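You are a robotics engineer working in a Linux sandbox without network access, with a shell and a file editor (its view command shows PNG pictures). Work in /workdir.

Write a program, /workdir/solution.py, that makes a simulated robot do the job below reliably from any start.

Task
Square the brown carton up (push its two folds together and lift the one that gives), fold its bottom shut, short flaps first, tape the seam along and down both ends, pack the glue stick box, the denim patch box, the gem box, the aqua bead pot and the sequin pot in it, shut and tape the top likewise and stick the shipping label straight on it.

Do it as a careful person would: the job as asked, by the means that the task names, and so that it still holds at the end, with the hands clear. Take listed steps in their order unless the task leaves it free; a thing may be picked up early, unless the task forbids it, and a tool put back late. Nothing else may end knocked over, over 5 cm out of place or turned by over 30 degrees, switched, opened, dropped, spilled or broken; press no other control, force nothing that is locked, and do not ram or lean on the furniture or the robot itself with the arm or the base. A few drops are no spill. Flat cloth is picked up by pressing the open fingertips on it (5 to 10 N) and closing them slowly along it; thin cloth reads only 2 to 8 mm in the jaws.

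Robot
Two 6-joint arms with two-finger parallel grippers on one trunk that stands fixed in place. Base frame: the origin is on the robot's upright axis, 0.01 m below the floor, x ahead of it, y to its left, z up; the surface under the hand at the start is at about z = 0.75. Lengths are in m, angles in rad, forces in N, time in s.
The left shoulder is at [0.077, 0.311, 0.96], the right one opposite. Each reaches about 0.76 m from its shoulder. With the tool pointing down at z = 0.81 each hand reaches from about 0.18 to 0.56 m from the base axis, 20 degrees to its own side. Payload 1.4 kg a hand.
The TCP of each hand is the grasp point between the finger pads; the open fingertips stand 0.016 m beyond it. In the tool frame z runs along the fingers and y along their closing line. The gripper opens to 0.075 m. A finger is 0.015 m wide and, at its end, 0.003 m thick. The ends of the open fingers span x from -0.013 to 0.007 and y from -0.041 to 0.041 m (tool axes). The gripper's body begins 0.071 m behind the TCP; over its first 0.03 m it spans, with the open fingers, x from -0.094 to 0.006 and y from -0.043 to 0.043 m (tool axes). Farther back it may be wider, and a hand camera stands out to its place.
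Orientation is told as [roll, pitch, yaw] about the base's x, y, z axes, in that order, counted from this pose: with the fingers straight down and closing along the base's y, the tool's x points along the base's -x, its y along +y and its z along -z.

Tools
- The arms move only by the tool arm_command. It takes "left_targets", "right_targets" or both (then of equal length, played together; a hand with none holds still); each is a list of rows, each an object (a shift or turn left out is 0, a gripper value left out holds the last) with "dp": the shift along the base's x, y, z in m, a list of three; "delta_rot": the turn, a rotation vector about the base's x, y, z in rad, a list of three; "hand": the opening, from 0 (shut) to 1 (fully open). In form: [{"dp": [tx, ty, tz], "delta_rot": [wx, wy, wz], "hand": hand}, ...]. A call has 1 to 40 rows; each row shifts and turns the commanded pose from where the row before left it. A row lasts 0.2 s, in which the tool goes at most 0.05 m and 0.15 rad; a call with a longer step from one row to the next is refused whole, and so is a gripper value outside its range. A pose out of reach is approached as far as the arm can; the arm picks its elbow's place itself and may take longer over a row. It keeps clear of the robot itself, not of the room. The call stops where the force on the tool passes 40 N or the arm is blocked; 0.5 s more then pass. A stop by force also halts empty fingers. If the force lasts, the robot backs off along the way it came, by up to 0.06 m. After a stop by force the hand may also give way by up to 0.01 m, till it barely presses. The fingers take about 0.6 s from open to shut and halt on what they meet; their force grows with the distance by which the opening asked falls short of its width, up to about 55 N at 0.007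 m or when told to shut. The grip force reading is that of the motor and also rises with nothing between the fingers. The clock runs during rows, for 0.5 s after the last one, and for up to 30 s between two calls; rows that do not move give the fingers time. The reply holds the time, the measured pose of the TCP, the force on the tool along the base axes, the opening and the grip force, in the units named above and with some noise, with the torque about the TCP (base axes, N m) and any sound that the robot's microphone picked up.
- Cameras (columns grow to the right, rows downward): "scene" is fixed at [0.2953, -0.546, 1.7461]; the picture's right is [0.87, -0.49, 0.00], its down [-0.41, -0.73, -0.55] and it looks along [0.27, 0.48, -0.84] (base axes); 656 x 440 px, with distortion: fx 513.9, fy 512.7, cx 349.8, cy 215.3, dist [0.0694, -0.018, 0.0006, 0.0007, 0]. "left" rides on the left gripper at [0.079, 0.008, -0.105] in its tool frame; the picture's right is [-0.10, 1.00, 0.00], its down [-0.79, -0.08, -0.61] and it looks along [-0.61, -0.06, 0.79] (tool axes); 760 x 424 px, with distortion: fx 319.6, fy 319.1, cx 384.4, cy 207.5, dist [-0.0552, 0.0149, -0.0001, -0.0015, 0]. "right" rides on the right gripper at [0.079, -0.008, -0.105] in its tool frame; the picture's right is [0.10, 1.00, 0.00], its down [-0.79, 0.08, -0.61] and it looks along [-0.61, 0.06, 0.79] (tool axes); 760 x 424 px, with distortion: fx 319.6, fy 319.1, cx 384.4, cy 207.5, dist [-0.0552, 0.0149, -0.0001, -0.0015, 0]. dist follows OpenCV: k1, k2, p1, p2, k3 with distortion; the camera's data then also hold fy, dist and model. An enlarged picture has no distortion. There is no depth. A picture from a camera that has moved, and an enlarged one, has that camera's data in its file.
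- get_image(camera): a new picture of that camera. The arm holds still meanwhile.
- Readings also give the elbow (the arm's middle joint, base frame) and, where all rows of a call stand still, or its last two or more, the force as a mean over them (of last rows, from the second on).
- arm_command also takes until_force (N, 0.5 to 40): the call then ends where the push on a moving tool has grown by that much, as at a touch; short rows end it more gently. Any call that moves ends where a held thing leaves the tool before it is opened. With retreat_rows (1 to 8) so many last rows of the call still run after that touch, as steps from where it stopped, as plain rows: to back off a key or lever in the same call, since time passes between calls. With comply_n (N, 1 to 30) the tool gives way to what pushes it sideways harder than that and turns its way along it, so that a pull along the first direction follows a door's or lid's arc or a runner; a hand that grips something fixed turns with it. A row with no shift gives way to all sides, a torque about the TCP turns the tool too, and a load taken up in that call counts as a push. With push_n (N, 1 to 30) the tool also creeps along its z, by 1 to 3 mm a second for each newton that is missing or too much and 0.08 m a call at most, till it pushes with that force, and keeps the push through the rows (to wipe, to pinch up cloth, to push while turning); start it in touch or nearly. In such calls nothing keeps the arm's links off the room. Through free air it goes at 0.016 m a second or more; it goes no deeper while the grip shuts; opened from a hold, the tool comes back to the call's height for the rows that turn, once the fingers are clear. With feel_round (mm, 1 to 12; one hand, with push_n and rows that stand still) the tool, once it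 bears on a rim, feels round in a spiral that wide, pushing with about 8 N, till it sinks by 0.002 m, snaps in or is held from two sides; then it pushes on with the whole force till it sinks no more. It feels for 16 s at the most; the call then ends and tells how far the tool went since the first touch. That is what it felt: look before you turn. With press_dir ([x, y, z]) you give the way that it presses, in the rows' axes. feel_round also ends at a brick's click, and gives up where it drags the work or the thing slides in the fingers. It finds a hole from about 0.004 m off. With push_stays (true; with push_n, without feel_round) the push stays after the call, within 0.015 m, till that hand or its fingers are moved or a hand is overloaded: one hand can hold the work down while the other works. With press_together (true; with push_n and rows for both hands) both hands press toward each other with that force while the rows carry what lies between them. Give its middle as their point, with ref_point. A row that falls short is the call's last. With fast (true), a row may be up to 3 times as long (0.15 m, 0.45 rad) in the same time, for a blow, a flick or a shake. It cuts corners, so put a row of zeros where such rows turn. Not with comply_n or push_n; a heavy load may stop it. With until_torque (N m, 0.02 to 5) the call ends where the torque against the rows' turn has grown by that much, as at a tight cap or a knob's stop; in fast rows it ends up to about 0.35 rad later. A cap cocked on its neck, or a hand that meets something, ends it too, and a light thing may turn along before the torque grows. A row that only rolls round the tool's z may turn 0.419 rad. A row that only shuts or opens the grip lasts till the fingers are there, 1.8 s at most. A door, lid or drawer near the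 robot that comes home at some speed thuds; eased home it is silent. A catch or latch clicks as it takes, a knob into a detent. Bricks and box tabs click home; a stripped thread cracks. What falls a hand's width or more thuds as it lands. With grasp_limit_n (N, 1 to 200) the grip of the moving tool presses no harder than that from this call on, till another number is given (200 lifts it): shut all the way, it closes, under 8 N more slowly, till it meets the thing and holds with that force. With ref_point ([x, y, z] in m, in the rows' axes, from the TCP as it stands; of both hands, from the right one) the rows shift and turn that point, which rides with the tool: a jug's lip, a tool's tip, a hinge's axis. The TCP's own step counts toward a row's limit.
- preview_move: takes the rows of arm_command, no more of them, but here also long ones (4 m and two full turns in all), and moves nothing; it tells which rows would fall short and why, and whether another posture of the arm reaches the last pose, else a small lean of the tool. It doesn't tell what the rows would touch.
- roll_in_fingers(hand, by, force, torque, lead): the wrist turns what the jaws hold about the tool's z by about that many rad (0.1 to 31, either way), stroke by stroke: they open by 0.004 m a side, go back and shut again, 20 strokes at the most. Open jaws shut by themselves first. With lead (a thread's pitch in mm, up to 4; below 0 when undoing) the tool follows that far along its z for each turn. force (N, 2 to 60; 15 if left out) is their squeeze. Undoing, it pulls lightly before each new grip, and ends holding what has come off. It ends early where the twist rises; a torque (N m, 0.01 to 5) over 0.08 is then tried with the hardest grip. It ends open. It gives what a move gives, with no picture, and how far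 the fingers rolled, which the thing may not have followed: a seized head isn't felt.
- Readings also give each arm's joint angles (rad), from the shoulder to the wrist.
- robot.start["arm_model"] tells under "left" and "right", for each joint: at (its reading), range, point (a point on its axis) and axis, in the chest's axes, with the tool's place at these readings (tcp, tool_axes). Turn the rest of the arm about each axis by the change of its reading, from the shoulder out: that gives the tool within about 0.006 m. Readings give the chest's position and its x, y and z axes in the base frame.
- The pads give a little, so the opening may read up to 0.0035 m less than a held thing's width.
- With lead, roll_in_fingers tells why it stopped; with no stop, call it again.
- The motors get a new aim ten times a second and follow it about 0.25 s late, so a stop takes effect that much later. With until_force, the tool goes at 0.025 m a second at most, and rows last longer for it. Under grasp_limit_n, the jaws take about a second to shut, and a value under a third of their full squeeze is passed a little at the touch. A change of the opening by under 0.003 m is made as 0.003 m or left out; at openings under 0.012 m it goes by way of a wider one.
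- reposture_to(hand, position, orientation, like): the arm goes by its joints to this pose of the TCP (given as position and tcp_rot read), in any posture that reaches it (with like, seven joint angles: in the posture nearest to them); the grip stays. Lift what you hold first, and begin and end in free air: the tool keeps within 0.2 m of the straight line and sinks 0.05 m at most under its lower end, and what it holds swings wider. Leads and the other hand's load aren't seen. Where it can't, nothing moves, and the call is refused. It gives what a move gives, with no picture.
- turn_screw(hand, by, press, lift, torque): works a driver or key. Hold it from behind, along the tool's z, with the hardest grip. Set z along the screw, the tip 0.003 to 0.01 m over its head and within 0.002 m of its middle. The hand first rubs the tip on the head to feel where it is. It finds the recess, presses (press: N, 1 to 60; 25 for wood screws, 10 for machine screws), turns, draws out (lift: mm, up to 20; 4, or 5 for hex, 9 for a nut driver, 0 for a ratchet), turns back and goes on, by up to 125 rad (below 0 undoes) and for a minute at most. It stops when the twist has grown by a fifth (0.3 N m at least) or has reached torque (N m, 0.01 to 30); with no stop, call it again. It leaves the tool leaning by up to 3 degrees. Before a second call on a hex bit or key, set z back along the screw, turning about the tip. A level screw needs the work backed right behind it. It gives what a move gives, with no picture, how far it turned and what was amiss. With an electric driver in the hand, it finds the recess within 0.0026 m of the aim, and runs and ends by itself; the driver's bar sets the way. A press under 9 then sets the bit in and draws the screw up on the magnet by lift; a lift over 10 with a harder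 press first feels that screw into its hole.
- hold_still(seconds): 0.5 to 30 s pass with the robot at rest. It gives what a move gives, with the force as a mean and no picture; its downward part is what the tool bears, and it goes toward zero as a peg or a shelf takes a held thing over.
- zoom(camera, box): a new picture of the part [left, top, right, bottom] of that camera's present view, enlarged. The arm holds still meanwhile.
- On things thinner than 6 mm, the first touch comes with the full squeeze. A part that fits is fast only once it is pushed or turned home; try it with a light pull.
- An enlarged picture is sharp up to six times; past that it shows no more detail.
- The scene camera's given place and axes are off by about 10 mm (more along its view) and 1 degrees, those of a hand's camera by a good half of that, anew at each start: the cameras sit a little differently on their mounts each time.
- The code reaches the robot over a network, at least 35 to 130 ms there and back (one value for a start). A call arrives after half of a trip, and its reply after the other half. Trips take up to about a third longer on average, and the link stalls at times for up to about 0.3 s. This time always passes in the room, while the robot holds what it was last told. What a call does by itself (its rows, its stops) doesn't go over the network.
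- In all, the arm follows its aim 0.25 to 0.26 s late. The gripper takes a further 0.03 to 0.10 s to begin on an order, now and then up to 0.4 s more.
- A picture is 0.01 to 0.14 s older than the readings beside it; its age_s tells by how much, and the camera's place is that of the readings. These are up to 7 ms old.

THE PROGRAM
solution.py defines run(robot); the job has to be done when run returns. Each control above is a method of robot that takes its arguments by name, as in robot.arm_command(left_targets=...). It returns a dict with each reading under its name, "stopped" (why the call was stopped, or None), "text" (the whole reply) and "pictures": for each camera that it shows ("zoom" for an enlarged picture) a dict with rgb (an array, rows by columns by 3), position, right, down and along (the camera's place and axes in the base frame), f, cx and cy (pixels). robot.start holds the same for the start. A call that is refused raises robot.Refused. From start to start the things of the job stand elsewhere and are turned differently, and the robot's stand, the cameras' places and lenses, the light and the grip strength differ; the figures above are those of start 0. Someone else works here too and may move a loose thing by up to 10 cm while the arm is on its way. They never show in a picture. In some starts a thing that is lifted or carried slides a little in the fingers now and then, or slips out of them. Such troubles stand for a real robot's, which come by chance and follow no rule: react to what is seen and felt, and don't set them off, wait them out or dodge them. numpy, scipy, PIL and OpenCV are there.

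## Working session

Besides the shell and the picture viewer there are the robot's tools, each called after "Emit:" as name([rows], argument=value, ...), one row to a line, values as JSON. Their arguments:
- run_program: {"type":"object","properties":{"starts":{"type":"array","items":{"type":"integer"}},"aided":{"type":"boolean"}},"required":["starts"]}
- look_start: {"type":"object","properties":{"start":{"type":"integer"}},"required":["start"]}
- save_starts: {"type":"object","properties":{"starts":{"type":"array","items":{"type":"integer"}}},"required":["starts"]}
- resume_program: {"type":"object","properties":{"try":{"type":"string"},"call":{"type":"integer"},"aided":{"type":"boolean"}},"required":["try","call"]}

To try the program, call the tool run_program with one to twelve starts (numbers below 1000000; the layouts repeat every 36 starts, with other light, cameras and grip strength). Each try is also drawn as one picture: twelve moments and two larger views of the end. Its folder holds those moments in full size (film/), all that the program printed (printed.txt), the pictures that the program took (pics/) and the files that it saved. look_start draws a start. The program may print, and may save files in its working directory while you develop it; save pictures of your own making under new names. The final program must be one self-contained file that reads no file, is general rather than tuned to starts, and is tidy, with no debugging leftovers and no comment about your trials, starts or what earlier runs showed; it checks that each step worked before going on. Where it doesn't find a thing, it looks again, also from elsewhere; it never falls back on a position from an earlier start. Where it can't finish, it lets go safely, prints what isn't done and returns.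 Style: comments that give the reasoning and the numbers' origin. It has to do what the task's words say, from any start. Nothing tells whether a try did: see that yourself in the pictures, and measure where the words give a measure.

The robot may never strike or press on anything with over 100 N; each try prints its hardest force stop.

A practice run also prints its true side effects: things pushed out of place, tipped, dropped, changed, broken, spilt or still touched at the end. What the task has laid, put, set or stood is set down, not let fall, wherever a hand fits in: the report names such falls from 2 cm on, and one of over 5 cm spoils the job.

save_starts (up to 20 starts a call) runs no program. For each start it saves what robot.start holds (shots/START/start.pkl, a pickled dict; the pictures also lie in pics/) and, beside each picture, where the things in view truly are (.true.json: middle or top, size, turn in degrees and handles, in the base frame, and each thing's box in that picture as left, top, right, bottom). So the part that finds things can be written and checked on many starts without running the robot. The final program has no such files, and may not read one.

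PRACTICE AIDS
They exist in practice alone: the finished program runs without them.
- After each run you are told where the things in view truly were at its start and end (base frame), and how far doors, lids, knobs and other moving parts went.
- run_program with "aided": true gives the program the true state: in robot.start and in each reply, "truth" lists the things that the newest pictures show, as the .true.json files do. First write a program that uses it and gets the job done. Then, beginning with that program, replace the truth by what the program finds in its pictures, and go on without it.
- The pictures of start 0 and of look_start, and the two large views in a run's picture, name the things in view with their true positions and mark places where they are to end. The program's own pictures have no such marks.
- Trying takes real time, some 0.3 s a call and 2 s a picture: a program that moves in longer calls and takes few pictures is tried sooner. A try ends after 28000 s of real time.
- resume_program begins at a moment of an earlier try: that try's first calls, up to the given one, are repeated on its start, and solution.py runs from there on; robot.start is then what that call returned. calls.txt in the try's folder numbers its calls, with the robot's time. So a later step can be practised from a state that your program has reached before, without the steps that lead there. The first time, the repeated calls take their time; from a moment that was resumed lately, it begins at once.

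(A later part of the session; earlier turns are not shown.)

View /workdir/dev/m.png

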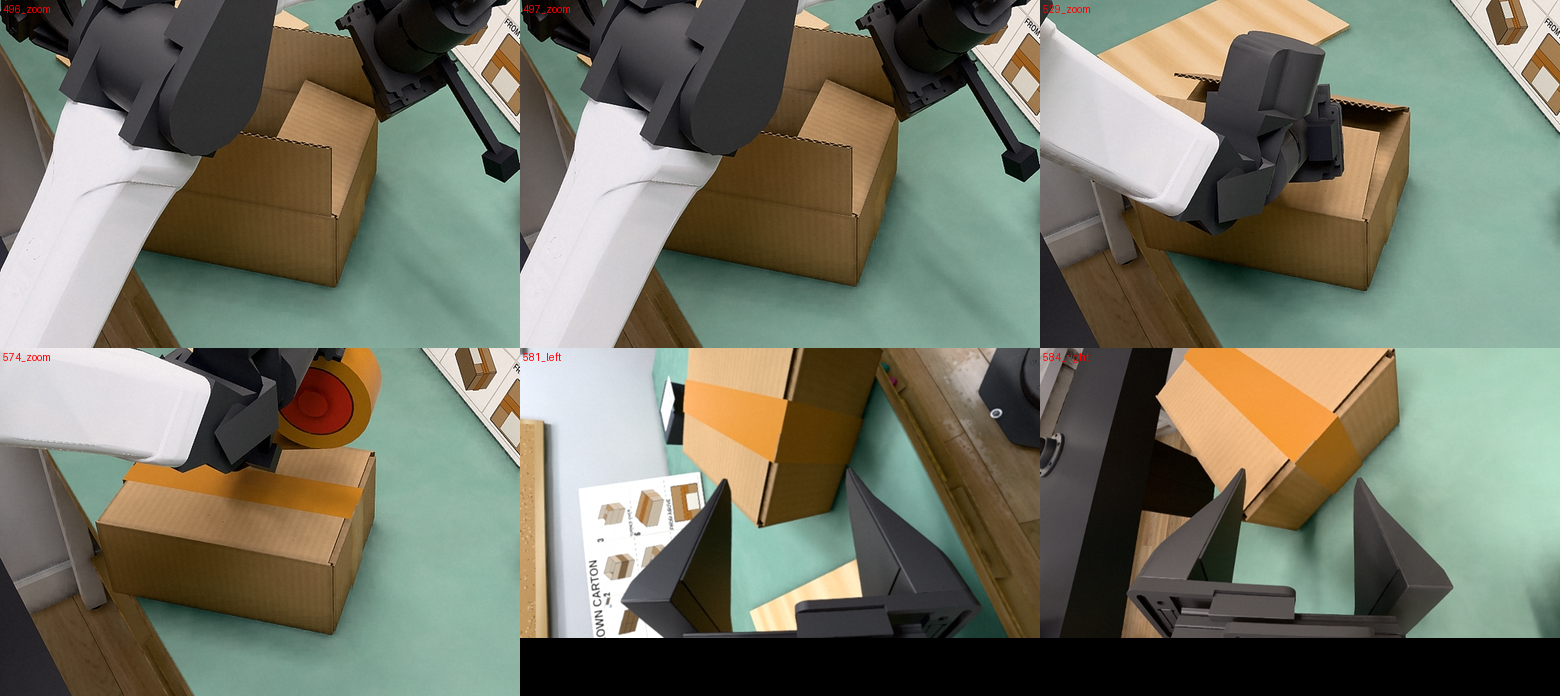

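```bash
cd /workdir && ls && ls dev && wc -l dev/k*.py
```

```text
dev
pics
runs
shots
solution.py
start0
B
L
build.py
devlib.py
dry.py
e1.py
e1_hook.py
e2.py
e3.py
e4.py
e5.py
e6.py
e7.py
e8.py
e9.py
fiterr.py
fiterr2.py
g.py
k1_base.py
k2_arms.py
k3_plan.py
k4_things.py
k5_bench.py
k7_carton.py
k8_tape.py
k9_pack.py
m.png
mont.py
off.py
sfm.py
t1.py
tab.py
tp.py
util.py
  211 dev/k1_base.py
  156 dev/k2_arms.py
  185 dev/k3_plan.py
   69 dev/k4_things.py
   90 dev/k5_bench.py
  218 dev/k7_carton.py
  113 dev/k8_tape.py
   51 dev/k9_pack.py
 1093 total
```

```bash
cd /workdir && cat dev/k1_base.py dev/k2_arms.py
```

```text
import itertools

import cv2
import numpy as np
from scipy import ndimage, sparse
from scipy.optimize import least_squares
from scipy.sparse.csgraph import connected_components
from scipy.spatial import cKDTree
from scipy.spatial.transform import Rotation

# ----------------------------------------------------------------------------
# Geometry helpers (they all take stacks of vectors and poses as well)
# ----------------------------------------------------------------------------
EX, EY, EZ = np.eye(3)
ZERO = np.zeros(3)
DEG = np.pi / 180
SIDES = LEFT, RIGHT = "left", "right"
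OTHER = {LEFT: RIGHT, RIGHT: LEFT}
TOOL_DOWN = np.diag([-1.0, 1.0, -1.0])  # tool axes at roll = pitch = yaw = 0


class Failed(Exception):
    """A step did not work and could not be put right."""


def vec(*parts):
    return np.stack(np.broadcast_arrays(*parts), -1).astype(float)


def dot(a, b):
    return np.sum(np.multiply(a, b), -1)


def length(v):
    return np.sqrt(dot(v, v))


def unit(v):
    return np.asarray(v, float) / np.maximum(length(v), 1e-12)[..., None]


def apply(matrix, v):
    return np.einsum("...ij,...j->...i", matrix, np.asarray(v, float))


def transposed(matrix):
    return np.swapaxes(matrix, -1, -2)


def skew(v):
    return np.cross(np.eye(3), np.asarray(v, float)[..., None, :])


def rot(axis, angle=1.0):
    w = np.asarray(axis, float) * np.asarray(angle, float)[..., None]
    a, K = length(w)[..., None, None], skew(w)
    return np.eye(3) + np.sinc(a / np.pi) * K + 0.5 * np.sinc(a / (2 * np.pi)) ** 2 * (K @ K)


def rotvec(matrix):
    return Rotation.from_matrix(matrix.reshape(-1, 3, 3)).as_rotvec().reshape(matrix.shape[:-1])


def wrap(angle, period=2 * np.pi):
    return (angle + period / 2) % period - period / 2


def grid(*axes):
    return [a.ravel() for a in np.meshgrid(*axes, indexing="ij")]


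class Pose:
    """A rigid frame, or a stack of them: origin p and axes R (columns)."""

    def __init__(self, p=ZERO, R=np.eye(3)):
        p, R = np.asarray(p, float), np.asarray(R, float)
        self.shape = np.broadcast_shapes(p.shape[:-1], R.shape[:-2])
        self.p, self.R = np.broadcast_to(p, self.shape + (3,)), np.broadcast_to(R, self.shape + (3, 3))

    def __matmul__(self, other):
        if isinstance(other, Pose):
            return Pose(self @ other.p, self.R @ other.R)
        return self.p + apply(self.R, other)

    def __getitem__(self, index):
        return Pose(self.p[index], self.R[index])

    def __len__(self):
        return self.shape[0]

    def inv(self):
        return Pose(-apply(transposed(self.R), self.p), transposed(self.R))

    def shifted(self, d):
        return Pose(self.p + d, self.R)

    def turned(self, w, about=None):
        about = self.p if about is None else np.asarray(about, float)
        return Pose(about + apply(rot(w), self.p - about), rot(w) @ self.R)

    def turn_to(self, other):
        return rotvec(other.R @ transposed(self.R))

    def toward(self, other, share):
        share = np.asarray(share, float)[..., None]
        return Pose(self.p + share * (other.p - self.p), rot(share * self.turn_to(other)) @ self.R)

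    def gap(self, other):
        return vec(length(other.p - self.p), length(self.turn_to(other)))

    @property
    def yaw(self):
        return np.arctan2(self.R[..., 1, 0], self.R[..., 0, 0])


def stacked(poses):
    return Pose([pose.p for pose in poses], [pose.R for pose in poses])


def planar(x, y, z, yaw):
    return Pose(vec(x, y, z), rot(EZ, yaw))


def axes(z, x):
    """Right-handed axes from their z and roughly their x. For a tool: the fingers and the camera's side."""
    z = unit(z)
    x = unit(x - z * dot(x, z)[..., None])
    return vec(x, np.cross(z, x), z)


def down(yaw=0.0, lean=0.0, roll=0.0):
    """Fingers down, their tips swung by `lean` away from the camera and by `roll` to the left."""
    return rot(EZ, yaw) @ rot(EX, roll) @ rot(-EY, lean) @ TOOL_DOWN


# ----------------------------------------------------------------------------
# Arm kinematics (lengths and ranges are those of robot.start["arm_model"])
# ----------------------------------------------------------------------------
ARM_ROOT = {LEFT: vec(0.06, 0.3, 0.96), RIGHT: vec(0.06, -0.3, 0.96)}
MIRROR = {LEFT: -1.0, RIGHT: 1.0}
SHOULDER_OUT, FOREARM_KINK = 0.02, 0.2402
LINKS = UPPER_ARM, FOREARM, WRIST_LINK = vec(0.264, 0.2522, 0.074)
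WRIST_TO_TCP = vec(0.044, 0.0, 0.1663)  # tool axes, from where the last two joint axes cross
JOINT_LOW = vec(-2.583, -1.536, 0.035, -1.536, 0.035, -2.059)
JOINT_HIGH = vec(3.019, 2.059, 3.054, 1.536, 3.107, 2.059)


def arm_posture(side, pose):
    """Joint angles for a TCP pose, and the margin to the nearest limit (rad)."""
    root, mirror = ARM_ROOT[side], MIRROR[side]
    wrist = pose @ -WRIST_TO_TCP - root
    out = unit(wrist * (1, 1, 0))
    fingers = pose.R[..., 2]
    pitch = np.arctan2(dot(fingers, out), fingers[..., 2]) % (2 * np.pi)
    sin, cos = np.sin(pitch)[..., None], np.cos(pitch)[..., None]
    normal = sin * EZ - cos * out
    swing = np.arcsin(np.clip(dot(fingers, np.cross(EZ, out)), -1, 1))
    roll = np.arctan2(-dot(pose.R[..., 1], normal), -dot(pose.R[..., 0], normal))
    span = wrist - WRIST_LINK * (sin * out + cos * EZ) - SHOULDER_OUT * out
    cos_bend = (dot(span, span) - UPPER_ARM**2 - FOREARM**2) / (2 * UPPER_ARM * FOREARM)
    bend = np.arccos(np.clip(cos_bend, -1, 1))
    upper = (np.arctan2(dot(span, out), span[..., 2])
             - np.arctan2(FOREARM * np.sin(bend), UPPER_ARM + FOREARM * np.cos(bend)))
    q = vec(mirror * np.arctan2(out[..., 1], out[..., 0]), upper, bend + FOREARM_KINK,
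            pitch - upper - bend - FOREARM_KINK, np.pi / 2 - mirror * swing, -mirror * roll)
    # A nearly straight elbow counts as a limit too: there the arm can neither yield nor go on.
    stretch = bend - 0.2 - 3 * np.maximum(cos_bend - 1, 0)
    return q, np.minimum(np.minimum(q - JOINT_LOW, JOINT_HIGH - q).min(-1), stretch)


def link_pitches(q):
    """How far upper arm, forearm and wrist link lean from the vertical."""
    return np.cumsum(q[..., 1:4], -1) - (0, FOREARM_KINK, 0)


def link_frames(side, q):
    """Frames at the starts of the three links (z along each), and the TCP's."""
    heading, pitches = rot(EZ, MIRROR[side] * q[..., 0]), link_pitches(q)
    frames, at = [], ARM_ROOT[side] + SHOULDER_OUT * heading[..., 0]
    for i, link in enumerate(LINKS):
        frames.append(Pose(at, heading @ rot(EY, pitches[..., i])))
        at = frames[-1] @ (link * EZ)
    R = frames[-1].R @ rot(EX, MIRROR[side] * (q[..., 4] - np.pi / 2)) @ rot(EZ, MIRROR[side] * q[..., 5])
    return frames + [Pose(at + apply(R, WRIST_TO_TCP), R)]


def tool_pose(side, q):
    return link_frames(side, np.asarray(q))[-1]


def jacobian(side, q):
    """TCP shift (rows 0-2) and turn (rows 3-5) per radian of each joint."""
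    here, nudged = tool_pose(side, q), tool_pose(side, q + 1e-5 * np.eye(6))
    return np.hstack([nudged.p - here.p, here.turn_to(nudged)]).T / 1e-5


def margin(side, pose):
    return arm_posture(side, pose)[1]


def weight_torque(side, q):
    """What the arm's own weight does to each joint: about 8 N of hand, and 4, 7 and 11 N more up the arm."""
    hand = tool_pose(side, q).R @ vec(-0.035, 0, -0.115)
    torque = jacobian(side, q).T @ np.r_[-8 * EZ, np.cross(hand, -8 * EZ)]
    torque[1:4] += np.cumsum((np.sin(link_pitches(q)) * (5.8, 2.75, 0.24))[::-1])[::-1]
    return torque


def read_pose(reply, side):
    turn = Rotation.from_euler("xyz", reply[side + "_tcp_rot"]).as_matrix()
    return Pose(reply[side + "_position"], turn @ TOOL_DOWN)


# ----------------------------------------------------------------------------
# Moving the arms
# ----------------------------------------------------------------------------
ROW_TIME, MAX_ROWS, FULL_OPENING = 0.2, 40, 0.075
ROW_LIMIT = vec(0.049, 0.147)
JOINT_STIFFNESS = vec(80, 80, 80, 10, 10, 10)  # N m per rad between command and reading
# Friction leaves each joint this far (rad) behind its command, and farther per N m that it bears.
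JOINT_LAG = vec(0.008, 0.007, 0.006, 0.015, 0.013, 0.015)
LAG_PER_TORQUE = vec(0.002, 0.0022, 0.0026, 0.008, 0.012, 0.012)
# The links give behind their motors, unseen by the readings but seen by the hand cameras.
JOINT_FLEX = vec(0.05, 0.045, 0.02, 0.6, 0.7, 0.85) * DEG  # per N m
JOINT_PLAY = vec(0.14, 0.1, 0.12, 0.03, 0.09, 0.04) * DEG


def give(motor_torque):
    return JOINT_FLEX * motor_torque + JOINT_PLAY * np.tanh(motor_torque / 0.05)


class Arms:
    """Absolute moves of the true hands on top of the robot's relative rows.

    `aim` is where a hand is wanted. What is `sent` differs from it, joint by joint, by the joint's
    zero offset, by the lag that friction causes in the direction that the joint is `going`, by the
    bend that makes the soft joint exert the wanted `push`, and by a `trim` from the readings.
    """

    def __init__(self, robot):
        self.robot, self.reply = robot, robot.start
        self.offset = {side: np.zeros(6) for side in SIDES}
        self.width = {side: self.opening(side) for side in SIDES}
        self.point = {side: TIP for side in SIDES}  # where the push acts, in tool axes
        self.burden = {side: (0.0, ZERO) for side in SIDES}  # weight held, and where it acts
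        self.aim, self.sent, self.going, self.trim, self.push, self.wanted = {}, {}, {}, {}, {}, {}
        for side in SIDES:
            self.resync(side)

    def resync(self, side):
        """After a stop the robot takes the read pose as its command."""
        self.sent[side] = read_pose(self.reply, side)
        self.aim[side] = self.pose(side)
        self.going[side], self.trim[side], self.push[side] = np.zeros((3, 6))
        self.wanted[side] = self.joints(side)

    def anchor(self, side):
        """After a row that fell short the robot's command is unknown; this sets it outright. For free air."""
        self.resync(side)
        try:
            self.reply = self.robot.reposture_to(hand=side, position=self.reply[side + "_position"],
                                                 orientation=self.reply[side + "_tcp_rot"],
                                                 like=self.reply[side + "_joint angles"])
        except self.robot.Refused:
            pass

    def joints(self, side):
        read = arm_posture(side, read_pose(self.reply, side))[0]
        torque = JOINT_STIFFNESS * (arm_posture(side, self.sent[side])[0] - read) - weight_torque(side, read)
        return read + self.offset[side] - give(torque)

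    def pose(self, side):
        return tool_pose(side, self.joints(side))

    def force(self, side):
        return np.array(self.reply.get(side + "_mean force", self.reply[side + "_ft_force"]))

    def opening(self, side):
        return self.reply[side + "_gripper_width"]

    def _lead(self, side, goal, push):
        q, room = arm_posture(side, goal)
        if room < -0.05 and room < margin(side, self.aim[side]) - 0.01:
            raise Failed(f"the {side} hand can't reach {np.round(goal.p, 3)}")
        weight, centre = self.burden[side]
        twist = np.cross(goal.R @ self.point[side], push[:3]) + np.cross(goal.R @ centre, weight * EZ)
        extra = jacobian(side, q).T @ (push + np.r_[weight * EZ, twist])
        torque = extra - weight_torque(side, q)
        q = q + extra / JOINT_STIFFNESS
        change = q - self.wanted[side]
        self.going[side] = np.clip(self.going[side] + change / 0.008, -1, 1)
        self.trim[side] = self.trim[side] * np.exp(-np.abs(change) / 0.2)
        self.aim[side], self.push[side], self.wanted[side] = goal, push, q
        lag = (JOINT_LAG + LAG_PER_TORQUE * np.abs(torque)) * self.going[side] + self.trim[side]
        q = q - self.offset[side] + lag + give(torque + lag * JOINT_STIFFNESS)
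        return tool_pose(side, np.clip(q, JOINT_LOW + (0.005, 0.005, 0.3, 0.005, 0.005, 0.005), JOINT_HIGH - 0.005))

    def play(self, paths, widths=None, push=None, **options):
        """Run lists of poses, one per row. Returns why the robot stopped, or None.

        `push` gives, per hand, the force (and torque) that it is to exert by the last row.
        """
        widths, push = widths or {}, push or {}
        paths = {**{side: [self.aim[side]] for side in {**widths, **push}}, **paths}
        count = max(map(len, paths.values()))
        self.width.update(widths)
        pushes = {}
        for side in paths:
            end = np.asarray(push.get(side, self.push[side]), float)
            pushes[side] = np.linspace(self.push[side], np.pad(end, (0, 6 - len(end))), count + 1)[1:]
        steps, last = [], dict(self.sent)
        for i in range(count):
            goal = {side: self._lead(side, path[min(i, len(path) - 1)], pushes[side][i])
                    for side, path in paths.items()}
            n = int(max((last[side].gap(goal[side]) / ROW_LIMIT).max() for side in paths)) + 1
            steps += [{side: last[side].toward(goal[side], (k + 1) / n) for side in paths} for k in range(n)]
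            last = goal
        for first in range(0, len(steps), MAX_ROWS):
            targets = {side + "_targets": [] for side in paths}
            for step in steps[first:first + MAX_ROWS]:
                for side, goal in step.items():
                    here = self.sent[side]
                    row = {"dp": (goal.p - here.p).tolist(), "delta_rot": here.turn_to(goal).tolist()}
                    if side in widths:
                        row["hand"] = float(np.clip(widths[side] / FULL_OPENING, 0, 1))
                    targets[side + "_targets"].append(row)
                    self.sent[side] = goal
            self.reply = self.robot.arm_command(**targets, **options)
            stopped = self.reply["stopped"] or ("out of reach" in self.reply["text"] and "out of reach")
            if stopped:
                for side in paths:
                    self.resync(side)
                return stopped
        return None

    def move(self, goals, widths=None, speed=0.18, **options):
        """Straight moves through one or more waypoints per hand, played together, easing out."""
        goals = {side: [g] if isinstance(g, Pose) and not g.shape else list(g) for side, g in goals.items()}
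        count = max(map(len, goals.values()))
        points = {side: stacked([self.aim[side]] + g + g[-1:] * (count - len(g))) for side, g in goals.items()}
        step = (speed * ROW_TIME, min(0.13, 6 * speed * ROW_TIME))
        rows = np.max([(p[:-1].gap(p[1:]) / step).max(-1) for p in points.values()], 0)
        marks = np.r_[0, np.cumsum(rows + 1e-6)]
        tail = min(0.7, 0.5 * marks[-1])
        cruise = marks[-1] - tail
        times = np.r_[np.linspace(0, cruise, int(cruise) + 2)[1:], cruise + 0.7 * tail, marks[-1]]
        share, leg = np.modf(np.minimum(np.interp(times, marks, np.arange(count + 1)), count - 1e-9))
        leg = leg.astype(int)
        return self.play({side: p[leg].toward(p[leg + 1], share) for side, p in points.items()}, widths, **options)

    def stay(self, widths=None, push=None, rows=5, **options):
        """Change openings or pushes without going anywhere."""
        sides = {**(widths or {}), **(push or {})}
        return self.play({side: [self.aim[side]] * rows for side in sides}, widths, push, **options)

    def settle(self, *sides, tolerance=0.002, tries=4):
        """Trim the commands until the hands are at their aims. For hands in free air."""
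        for _ in range(tries):
            off = [side for side in sides if length(self.pose(side).p - self.aim[side].p) > tolerance]
            if not off:
                return
            for side in off:
                error = arm_posture(side, self.aim[side])[0] - self.joints(side)
                # A joint that is led the right way and still short needs more lead.
                self.trim[side] = self.trim[side] + error * np.where(self.going[side] * error > 0, 0.8, 0.3)
                self.going[side] = np.clip(self.going[side] + error / 0.008, -1, 1)
            self.play({side: [self.aim[side]] * 2 for side in off})
```

```bash
cd /workdir && cat dev/k3_plan.py dev/k4_things.py dev/k5_bench.py
```

```text
# ----------------------------------------------------------------------------
# Keeping clear: the arms as balls, everything else as boxes
# ----------------------------------------------------------------------------
TIP = vec(0.001, 0, 0.016)  # middle of the shut fingertips, tool axes
# x, y, z and radius in mm, measured in pictures of one hand taken by the other.
FINGER_BALLS = np.array([[1, 1, 12, 4], [0, 2, 0, 6], [-11, 1, -2, 5], [-1, 3, -16, 7], [-24, 2, -16, 6],
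                         [-4, 7, -33, 11], [-22, 5, -32, 9], [-41, 4, -34, 9], [-62, 6, -46, 9],
                         [-8, 12, -56, 16], [-44, 12, -56, 16], [-80, 12, -57, 16]]) / 1000
HAND_BALLS = np.array([[-18, 26, -76, 18], [-18, -26, -76, 18], [-70, 26, -76, 18], [-70, -26, -76, 18],
                       [-44, 0, -100, 32], [-44, 0, -132, 32], [-44, 0, -166, 36],
                       [83, 0, -123, 29], [45, 0, -120, 12], [12, 0, -115, 12]]) / 1000
LINK_BALLS = [np.array([[0, 0, 140, 50], [0, 0, 205, 50], [0, 0, 264, 62]]) / 1000,
              np.array([[-45, 0, 60, 42], [-32, 0, 115, 40], [-19, 0, 170, 40], [-9, 0, 212, 42]]) / 1000,
              np.array([[0, 0, 0, 48], [-35, 0, 38, 32], [-62, 0, 74, 44]]) / 1000]
AT_TIP = 6  # so many of the first balls make up the fingertips


class Boxes:
    """Oriented boxes: a stack of poses with their half sizes."""

    def __init__(self, pose=Pose(np.zeros((0, 3))), half=np.zeros((0, 3))):
        self.pose = Pose(np.reshape(pose.p, (-1, 3)), np.reshape(pose.R, (-1, 3, 3)))
        self.half = np.reshape(half, (-1, 3))

    @classmethod
    def spanning(cls, *ranges):
        """From (x0, x1, y0, y1, z0, z1) for each box."""
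        ranges = np.reshape(ranges, (-1, 3, 2))
        return cls(Pose(ranges.mean(-1)), np.ptp(ranges, axis=-1) / 2)

    def __add__(self, other):
        pose = Pose(np.vstack([self.pose.p, other.pose.p]), np.vstack([self.pose.R, other.pose.R]))
        return Boxes(pose, np.vstack([self.half, other.half]))

    def __getitem__(self, index):
        return Boxes(self.pose[index], self.half[index])

    def at(self, pose):
        return Boxes(pose @ self.pose, self.half)

    def distance(self, points):
        flat = np.reshape(points, (-1, 3)).T
        nearest = np.full(flat.shape[1], 1.0)
        for centre, turn, half in zip(self.pose.p, self.pose.R, self.half):
            out = np.abs(turn.T @ flat - (centre @ turn)[:, None]) - half[:, None]
            nearest = np.minimum(nearest, np.sqrt((np.maximum(out, 0) ** 2).sum(0)) + np.minimum(out.max(0), 0))
        return nearest.reshape(np.shape(points)[:-1])

    def corners(self):
        return self.pose[:, None] @ (self.half[:, None] * vec(*grid(*[(-1, 1)] * 3)))

    def balls(self, size=0.02):
        """Balls that fill the boxes, for things that a hand carries."""
        found = []
        for pose, half in zip(self.pose, self.half):
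            radius = np.clip(half.min(), 0.005, size)
            inner = np.maximum(half - radius, 0)
            points = vec(*grid(*[np.linspace(-h, h, int(np.ceil(h / size - 0.2)) + 1) for h in inner]))
            found.append(np.c_[pose @ (points - points.mean(0)), np.full(len(points), radius)])
        return np.vstack(found)


HOPELESS = 40.0  # score of a stroke that is out of reach or would collide
NO_BALLS = np.zeros((0, 4))
# The stand and the two arms' bases, as preview_move outlines them.
ROBOT_BODY = Boxes.spanning((-0.2, 0.16, -0.42, 0.42, 0.3, 0.85),
                            (0.01, 0.11, 0.25, 0.35, 0.85, 1.0), (0.01, 0.11, -0.35, -0.25, 0.85, 1.0))


def arm_balls(side, q, opening, load=NO_BALLS):
    """Centres (..., n, 3) and radii of the balls of an arm: fingertips first, then hand, links and load."""
    frames = link_frames(side, q[..., None, :])
    fingers = np.repeat(FINGER_BALLS + (0, opening / 2, 0, 0), 2, 0)
    fingers[1::2, 1] *= -1
    parts = list(zip([frames[3]] + frames[2::-1] + [frames[3]],
                     [np.vstack([fingers, HAND_BALLS])] + LINK_BALLS[::-1] + [load]))
    return (np.concatenate([frame @ balls[:, :3] for frame, balls in parts], -2),
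            np.concatenate([balls[:, 3] for _, balls in parts]))


class Space:
    """What one arm has to keep clear of.

    `avoid` is never to be touched. `work` may be touched by the fingertips and the load, and come the
    closer to the hand the nearer it is to the tips. `arm` holds the balls of the other arm.
    """

    def __init__(self, side, avoid, work=Boxes(), arm=NO_BALLS, opening=0.0, load=NO_BALLS):
        self.side, self.avoid, self.work, self.arm = side, avoid, work, arm
        self.opening, self.load = opening, load

    def spare(self, q):
        """By how much (m) each posture is clearer than it needs to be."""
        centres, radii = arm_balls(self.side, q, self.opening, self.load)
        spare = ((self.avoid + ROBOT_BODY).distance(centres) - radii).min(-1) - 0.012
        own = slice(AT_TIP, len(radii) - len(self.load))
        from_tip = length(centres[..., own, :] - centres[..., :2, :].mean(-2, keepdims=True)) - self.opening / 2
        need = np.clip(0.15 * (from_tip - 0.06), -0.005, 0.012)
        spare = np.minimum(spare, (self.work.distance(centres[..., own, :]) - radii[own] - need).min(-1))
        if len(self.arm):
            squared = dot(centres, centres)[..., None] + dot(self.arm[:, :3], self.arm[:, :3]) - 2 * centres @ self.arm[:, :3].T
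            between = np.sqrt(np.abs(squared)) - radii[:, None] - self.arm[:, 3]
            spare = np.minimum(spare, between.min((-1, -2)) - 0.016)
        return spare

    def route(self, start, goal):
        """A clear way between two poses as a list of poses."""
        rng = np.random.default_rng(0)
        ends = np.clip(arm_posture(self.side, stacked([start, goal]))[0], JOINT_LOW, JOINT_HIGH)
        at_ends = np.minimum(self.spare(ends) - 0.002, 0.006)
        shares = np.linspace(0, 1, 9)[1:, None]
        vias = np.array([ends[0] * (1 - s) + ends[1] * s for s in (1 / 3, 2 / 3)])
        raised = stacked([start, goal])[None].shifted(vec(0, 0, [0.03, 0.06, 0.1, 0.15, 0.2])[:, None])
        tries = np.concatenate([vias[None], arm_posture(self.side, raised)[0]])
        for attempt in range(16):
            tries = np.clip(tries, np.minimum(JOINT_LOW + (0.1, 0.1, 0.5, 0.1, 0.1, 0.1), ends.min(0)),
                            np.maximum(JOINT_HIGH - 0.1, ends.max(0)))
            knots = np.concatenate([np.broadcast_to(ends[:1], (len(tries), 1, 6)), tries,
                                    np.broadcast_to(ends[1:], (len(tries), 1, 6))], 1)
            q = (knots[:, :-1, None] * (1 - shares) + knots[:, 1:, None] * shares).reshape(len(tries), -1, 6)
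            poses = tool_pose(self.side, q)
            need = np.minimum(np.minimum(at_ends[0] + 0.15 * length(poses.p - start.p),
                                         at_ends[1] + 0.15 * length(poses.p - goal.p)), 0.012)
            short = np.maximum(need - self.spare(q), 0)
            # The rows give poses, not joints, so the way must not need a second posture for any of them.
            short += 0.05 * (np.abs(arm_posture(self.side, poses)[0] - q).max(-1) > 0.01)
            score = 300 * (short.max(1) + short.mean(1)) + length(np.diff(knots, axis=1) * (2, 2, 1.5, 1, 1, 0.4)).sum(1)
            pick = score.argmin()
            if short[pick].max() < 0.002 and attempt != 1:
                break
            spread = rng.choice([0.05, 0.15, 0.4], (60, 1, 1))
            noise = rng.normal(size=(60, 2, 6)) * 0.7 + rng.normal(size=(60, 1, 6)) * 0.7
            tries = np.concatenate([tries[pick:pick + 1], tries[pick] + spread * noise])
        if short[pick].max() > 0.014:
            raise Failed(f"the {self.side} hand has no clear way to {np.round(goal.p, 3)}")
        return list(poses[pick][:-1]) + [goal]


def best_stroke(spaces, strokes, cost):
    """Index and score of the best among strokes, a (candidates, steps) stack of TCP poses, with a space per step.

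    To its `cost` is added: 0 if it is well within reach and clear, about 1 where it only just is, more beyond.
    """
    bound = np.broadcast_to(cost, len(strokes)).astype(float)
    room = np.full(len(strokes), np.inf)
    for step in range(len(spaces)):
        alive = np.flatnonzero((room > 0) & (bound < HOPELESS))
        room[alive] = np.minimum(room[alive], margin(spaces[0].side, strokes[alive, step]))
    bound += np.where(room > 0, (np.maximum(0.25 - room, 0) / 0.16) ** 3, HOPELESS)
    order, best = np.argsort(bound), (0, HOPELESS)
    steps = list(range(len(spaces)))
    for first in range(0, len(order), 150):
        batch = order[first:first + 150]
        if bound[batch[0]] >= best[1]:
            break
        score = bound[batch]
        for step in list(steps):
            space = spaces[step]
            spare = space.spare(arm_posture(space.side, strokes[batch, step])[0])
            score = np.maximum(score, bound[batch] + (np.maximum(0.008 - spare, 0) / 0.012) ** 3)
            keep = score < best[1]
            batch, score = batch[keep], score[keep]
            if keep.mean() < 0.5:  # the step that rules out most is tried first from now on
                steps.insert(0, steps.pop(steps.index(step)))
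            if not len(batch):
                break
        else:
            best = batch[score.argmin()], score.min()
    return best


def tilt(R):
    return np.arccos(np.clip(-R[..., 2, 2], -1, 1))


def overhang(R, toward, up=EZ):
    """By what angle the shut fingers lean out over their tip in a direction. One of their edges slopes by 42 degrees."""
    edges = apply(R[..., None, :, :], [[0, 0.13, -1], [0, -0.13, -1], [-0.9, 0.13, -1], [-0.9, -0.13, -1]])
    return np.arctan2(dot(edges, toward), dot(edges, up)).max(-1)


# The ways to hold the hand among which a step chooses.
ATTITUDES = down(*grid(np.arange(-165, 181, 15) * DEG, np.arange(-40, 101, 10) * DEG, np.arange(-70, 71, 10) * DEG))


# ----------------------------------------------------------------------------
# The things of the job (sizes in m, as measured in the pictures)
# ----------------------------------------------------------------------------
CARD = 0.0037  # thickness of the board
LONG, SHORT = 0.24, 0.17  # inner lengths of the walls
FLAP = 0.085
HINGE = vec(0.0505, 0.0468, 0.0505, 0.0468)  # from the walls' middle; the short flaps fold in under the long
FRONT_WALL, RIGHT_WALL, BACK_WALL, LEFT_WALL = range(4)
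BOTTOM, TOP = 0, 1


class Carton:
    """Four walls that shear as a parallelogram, with a flap at each end of each.

    The frame sits in the middle of the front wall's inner face, which is the wall that the flat carton
    lies on: x points to the top end, y to the left wall and z into the carton. `corner` is the angle
    between front and left wall. `flaps[end][wall]` is 0 in line with the wall and pi/2 when shut.
    """

    def __init__(self, pose, corner=2 * DEG, flaps=np.zeros((2, 4))):
        self.pose, self.corner, self.flaps = pose, corner, np.array(flaps, float)

    def changed(self, pose=None, corner=None, flaps=()):
        other = Carton(self.pose if pose is None else pose, self.corner if corner is None else corner, self.flaps)
        for which, angle in dict(flaps).items():
            other.flaps[which] = angle
        return other

    def squared(self):
        square = self.changed(corner=np.pi / 2)
        return square.changed(self.pose.shifted(self.middle.p - square.middle.p))

    def walls(self):
        """Frames like the carton's own, in the middle of each wall's inner face."""
        side = SHORT * vec(0, -np.cos(self.corner), np.sin(self.corner))
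        middles = [ZERO, (side - LONG * EY) / 2, side, (side + LONG * EY) / 2]
        return self.pose @ Pose(middles, rot(-EX, vec(0, self.corner, np.pi, np.pi + self.corner)))

    def flap_frames(self):
        """Frames [end][wall] in the middle of each crease: x along the flap, z out of its inner face."""
        end = vec(-1, 1)[:, None]
        turn = rot(EZ, vec(np.pi, 0)[:, None]) @ rot(-EY, self.flaps)
        return self.walls() @ Pose(vec(end * HINGE, 0, -CARD / 2), turn)

    def boxes(self):
        """The four walls, the four bottom flaps and the four top flaps."""
        widths = vec(LONG, SHORT, LONG, SHORT) / 2
        walls = Boxes(self.walls() @ Pose(-CARD / 2 * EZ), vec(HINGE, widths, CARD / 2))
        flaps = Boxes(self.flap_frames() @ Pose(FLAP / 2 * EX), np.tile(vec(FLAP / 2, widths - 0.003, CARD / 2), (2, 1)))
        return walls + flaps

    @property
    def middle(self):
        """The carton's axes, at its centre."""
        return Pose(self.walls().p.mean(0), self.pose.R)


# The tape gun's frame lies on the table under the roll's hub, x along the handle toward the roller.
GUN_SHAPE = Boxes.spanning((-0.189, -0.05, -0.04, -0.014, 0.008, 0.05), (-0.054, 0.054, -0.04, 0.04, 0, 0.058),
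                           (-0.04, 0.04, -0.054, 0.054, 0, 0.058), (0.04, 0.119, -0.07, -0.01, 0, 0.058))
FEEDER_SHAPE = Boxes.spanning((-0.06, 0.06, -0.059, 0.059, 0, 0.076), (-0.085, -0.06, -0.04, 0.04, 0.072, 0.076))
BOARD_SHAPE = Boxes.spanning((-0.15, 0.15, -0.095, 0.095, 0, 0.008))
GUN, FEEDER, BOARD = "tape gun", "label feeder", "board"
ITEM_SIZES = {"glue stick box": (0.11, 0.042, 0.024), "denim patch box": (0.1, 0.052, 0.022),
              "gem box": (0.07, 0.046, 0.026), "aqua bead pot": (0.048, 0.048, 0.038), "sequin pot": (0.048, 0.048, 0.038)}
SHAPES = {GUN: GUN_SHAPE, FEEDER: FEEDER_SHAPE, BOARD: BOARD_SHAPE,
          **{name: Boxes.spanning((-x / 2, x / 2, -y / 2, y / 2, 0, z)) for name, (x, y, z) in ITEM_SIZES.items()}}


# ----------------------------------------------------------------------------
# The bench: what is known about the table, and moves that respect it
# ----------------------------------------------------------------------------
REST = {side: Pose((0.27, -MIRROR[side] * 0.46, 1.02), down(0, 15 * DEG)) for side in SIDES}


class Bench:
    def __init__(self, robot):
        self.robot, self.arms = robot, Arms(robot)
        self.table, self.carton = None, None
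        self.places = {}  # pose of each thing in SHAPES that stands on the table
        self.clutter = Boxes()
        self.load = {side: NO_BALLS for side in SIDES}

    def slab(self):
        return Boxes.spanning((0.15, 1.2, -1, 1, self.table - 0.1, self.table))

    def things(self, names):
        return sum((SHAPES[name].at(self.places[name]) for name in names if name in self.places), Boxes())

    def balls(self, side, pose=None, opening=None):
        q = arm_posture(side, self.arms.aim[side] if pose is None else pose)[0]
        return np.column_stack(arm_balls(side, q, self.arms.width[side] if opening is None else opening, self.load[side]))

    def weigh(self, options, openings, work=None, touched=(), alone=False):
        """Score and plan: the best stroke for each hand in `options` (strokes and their costs), the hands keeping clear of each other.

        `work` lists the carton's boxes step by step. With `alone`, the other hand will be out of the way.
        """
        steps = range(next(iter(options.values()))[0].shape[1])
        work = [boxes + self.slab() + self.things(touched) for boxes in work or [self.carton.boxes()] * len(steps)]
        avoid = self.clutter + self.things(set(self.places) - set(touched))

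        def best(side, others):
            spaces = [Space(side, avoid, work[k], others[k], openings[side], self.load[side]) for k in steps]
            index, score = best_stroke(spaces, *options[side])
            return options[side][0][index], score

        plans = []
        for first in options:
            second = OTHER[first]
            stroke, score = best(first, [NO_BALLS if alone or second in options else self.balls(second)] * len(steps))
            plans.append((score, {first: stroke}))
            if second in options:
                answer, more = best(second, [self.balls(first, pose, openings[first]) for pose in stroke])
                plans[-1] = score + more, {first: stroke, second: answer}
        return min(plans, key=lambda scored: scored[0])

    def decide(self, what, plans):
        score, plan = min(plans, key=lambda scored: scored[0])
        if score >= HOPELESS:
            raise Failed(f"there is no way to {what}")
        return plan

    def choose(self, what, options, openings, work=None, touched=()):
        return self.decide(what, [self.weigh(options, openings, work, touched)])

    def weigh_hands(self, strokes, cost, opening, work=None, touched=()):
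        """Scored plans for work that either hand may do by itself."""
        return [self.weigh({side: (strokes, cost)}, {side: opening}, work, touched, True) for side in SIDES]

    def travel(self, goals, widths=None):
        """Bring the hands to their goals through free air, one after the other."""
        avoid = self.clutter + self.things(self.places) + self.slab() + self.carton.boxes()
        for side, goal in goals.items():
            width = (widths or {}).get(side, self.arms.width[side])
            space = Space(side, Boxes(), Boxes(), self.balls(OTHER[side]), max(width, self.arms.width[side]), self.load[side])
            if OTHER[side] in list(goals)[1:] and space.spare(arm_posture(side, goal)[0]) < 0.01:
                self.rest(OTHER[side])
            space.avoid, space.arm = avoid, self.balls(OTHER[side])
            for _ in range(2):
                stopped = self.arms.move({side: space.route(self.arms.aim[side], goal)}, {side: width})
                if not stopped and length(self.arms.pose(side).p - goal.p) < 0.01:
                    break
                self.arms.anchor(side)
            if stopped:
                raise Failed(f"the {side} hand was stopped on its way: {stopped}")

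    def rest(self, *sides):
        self.travel({side: REST[side] for side in sides or SIDES})

    def wait(self, seconds):
        for part in np.diff(np.linspace(0, seconds, int(seconds // 30) + 2)):
            self.arms.reply = self.robot.hold_still(seconds=float(part))


def step_of(plan, index):
    return {side: stroke[index] for side, stroke in plan.items()}
```

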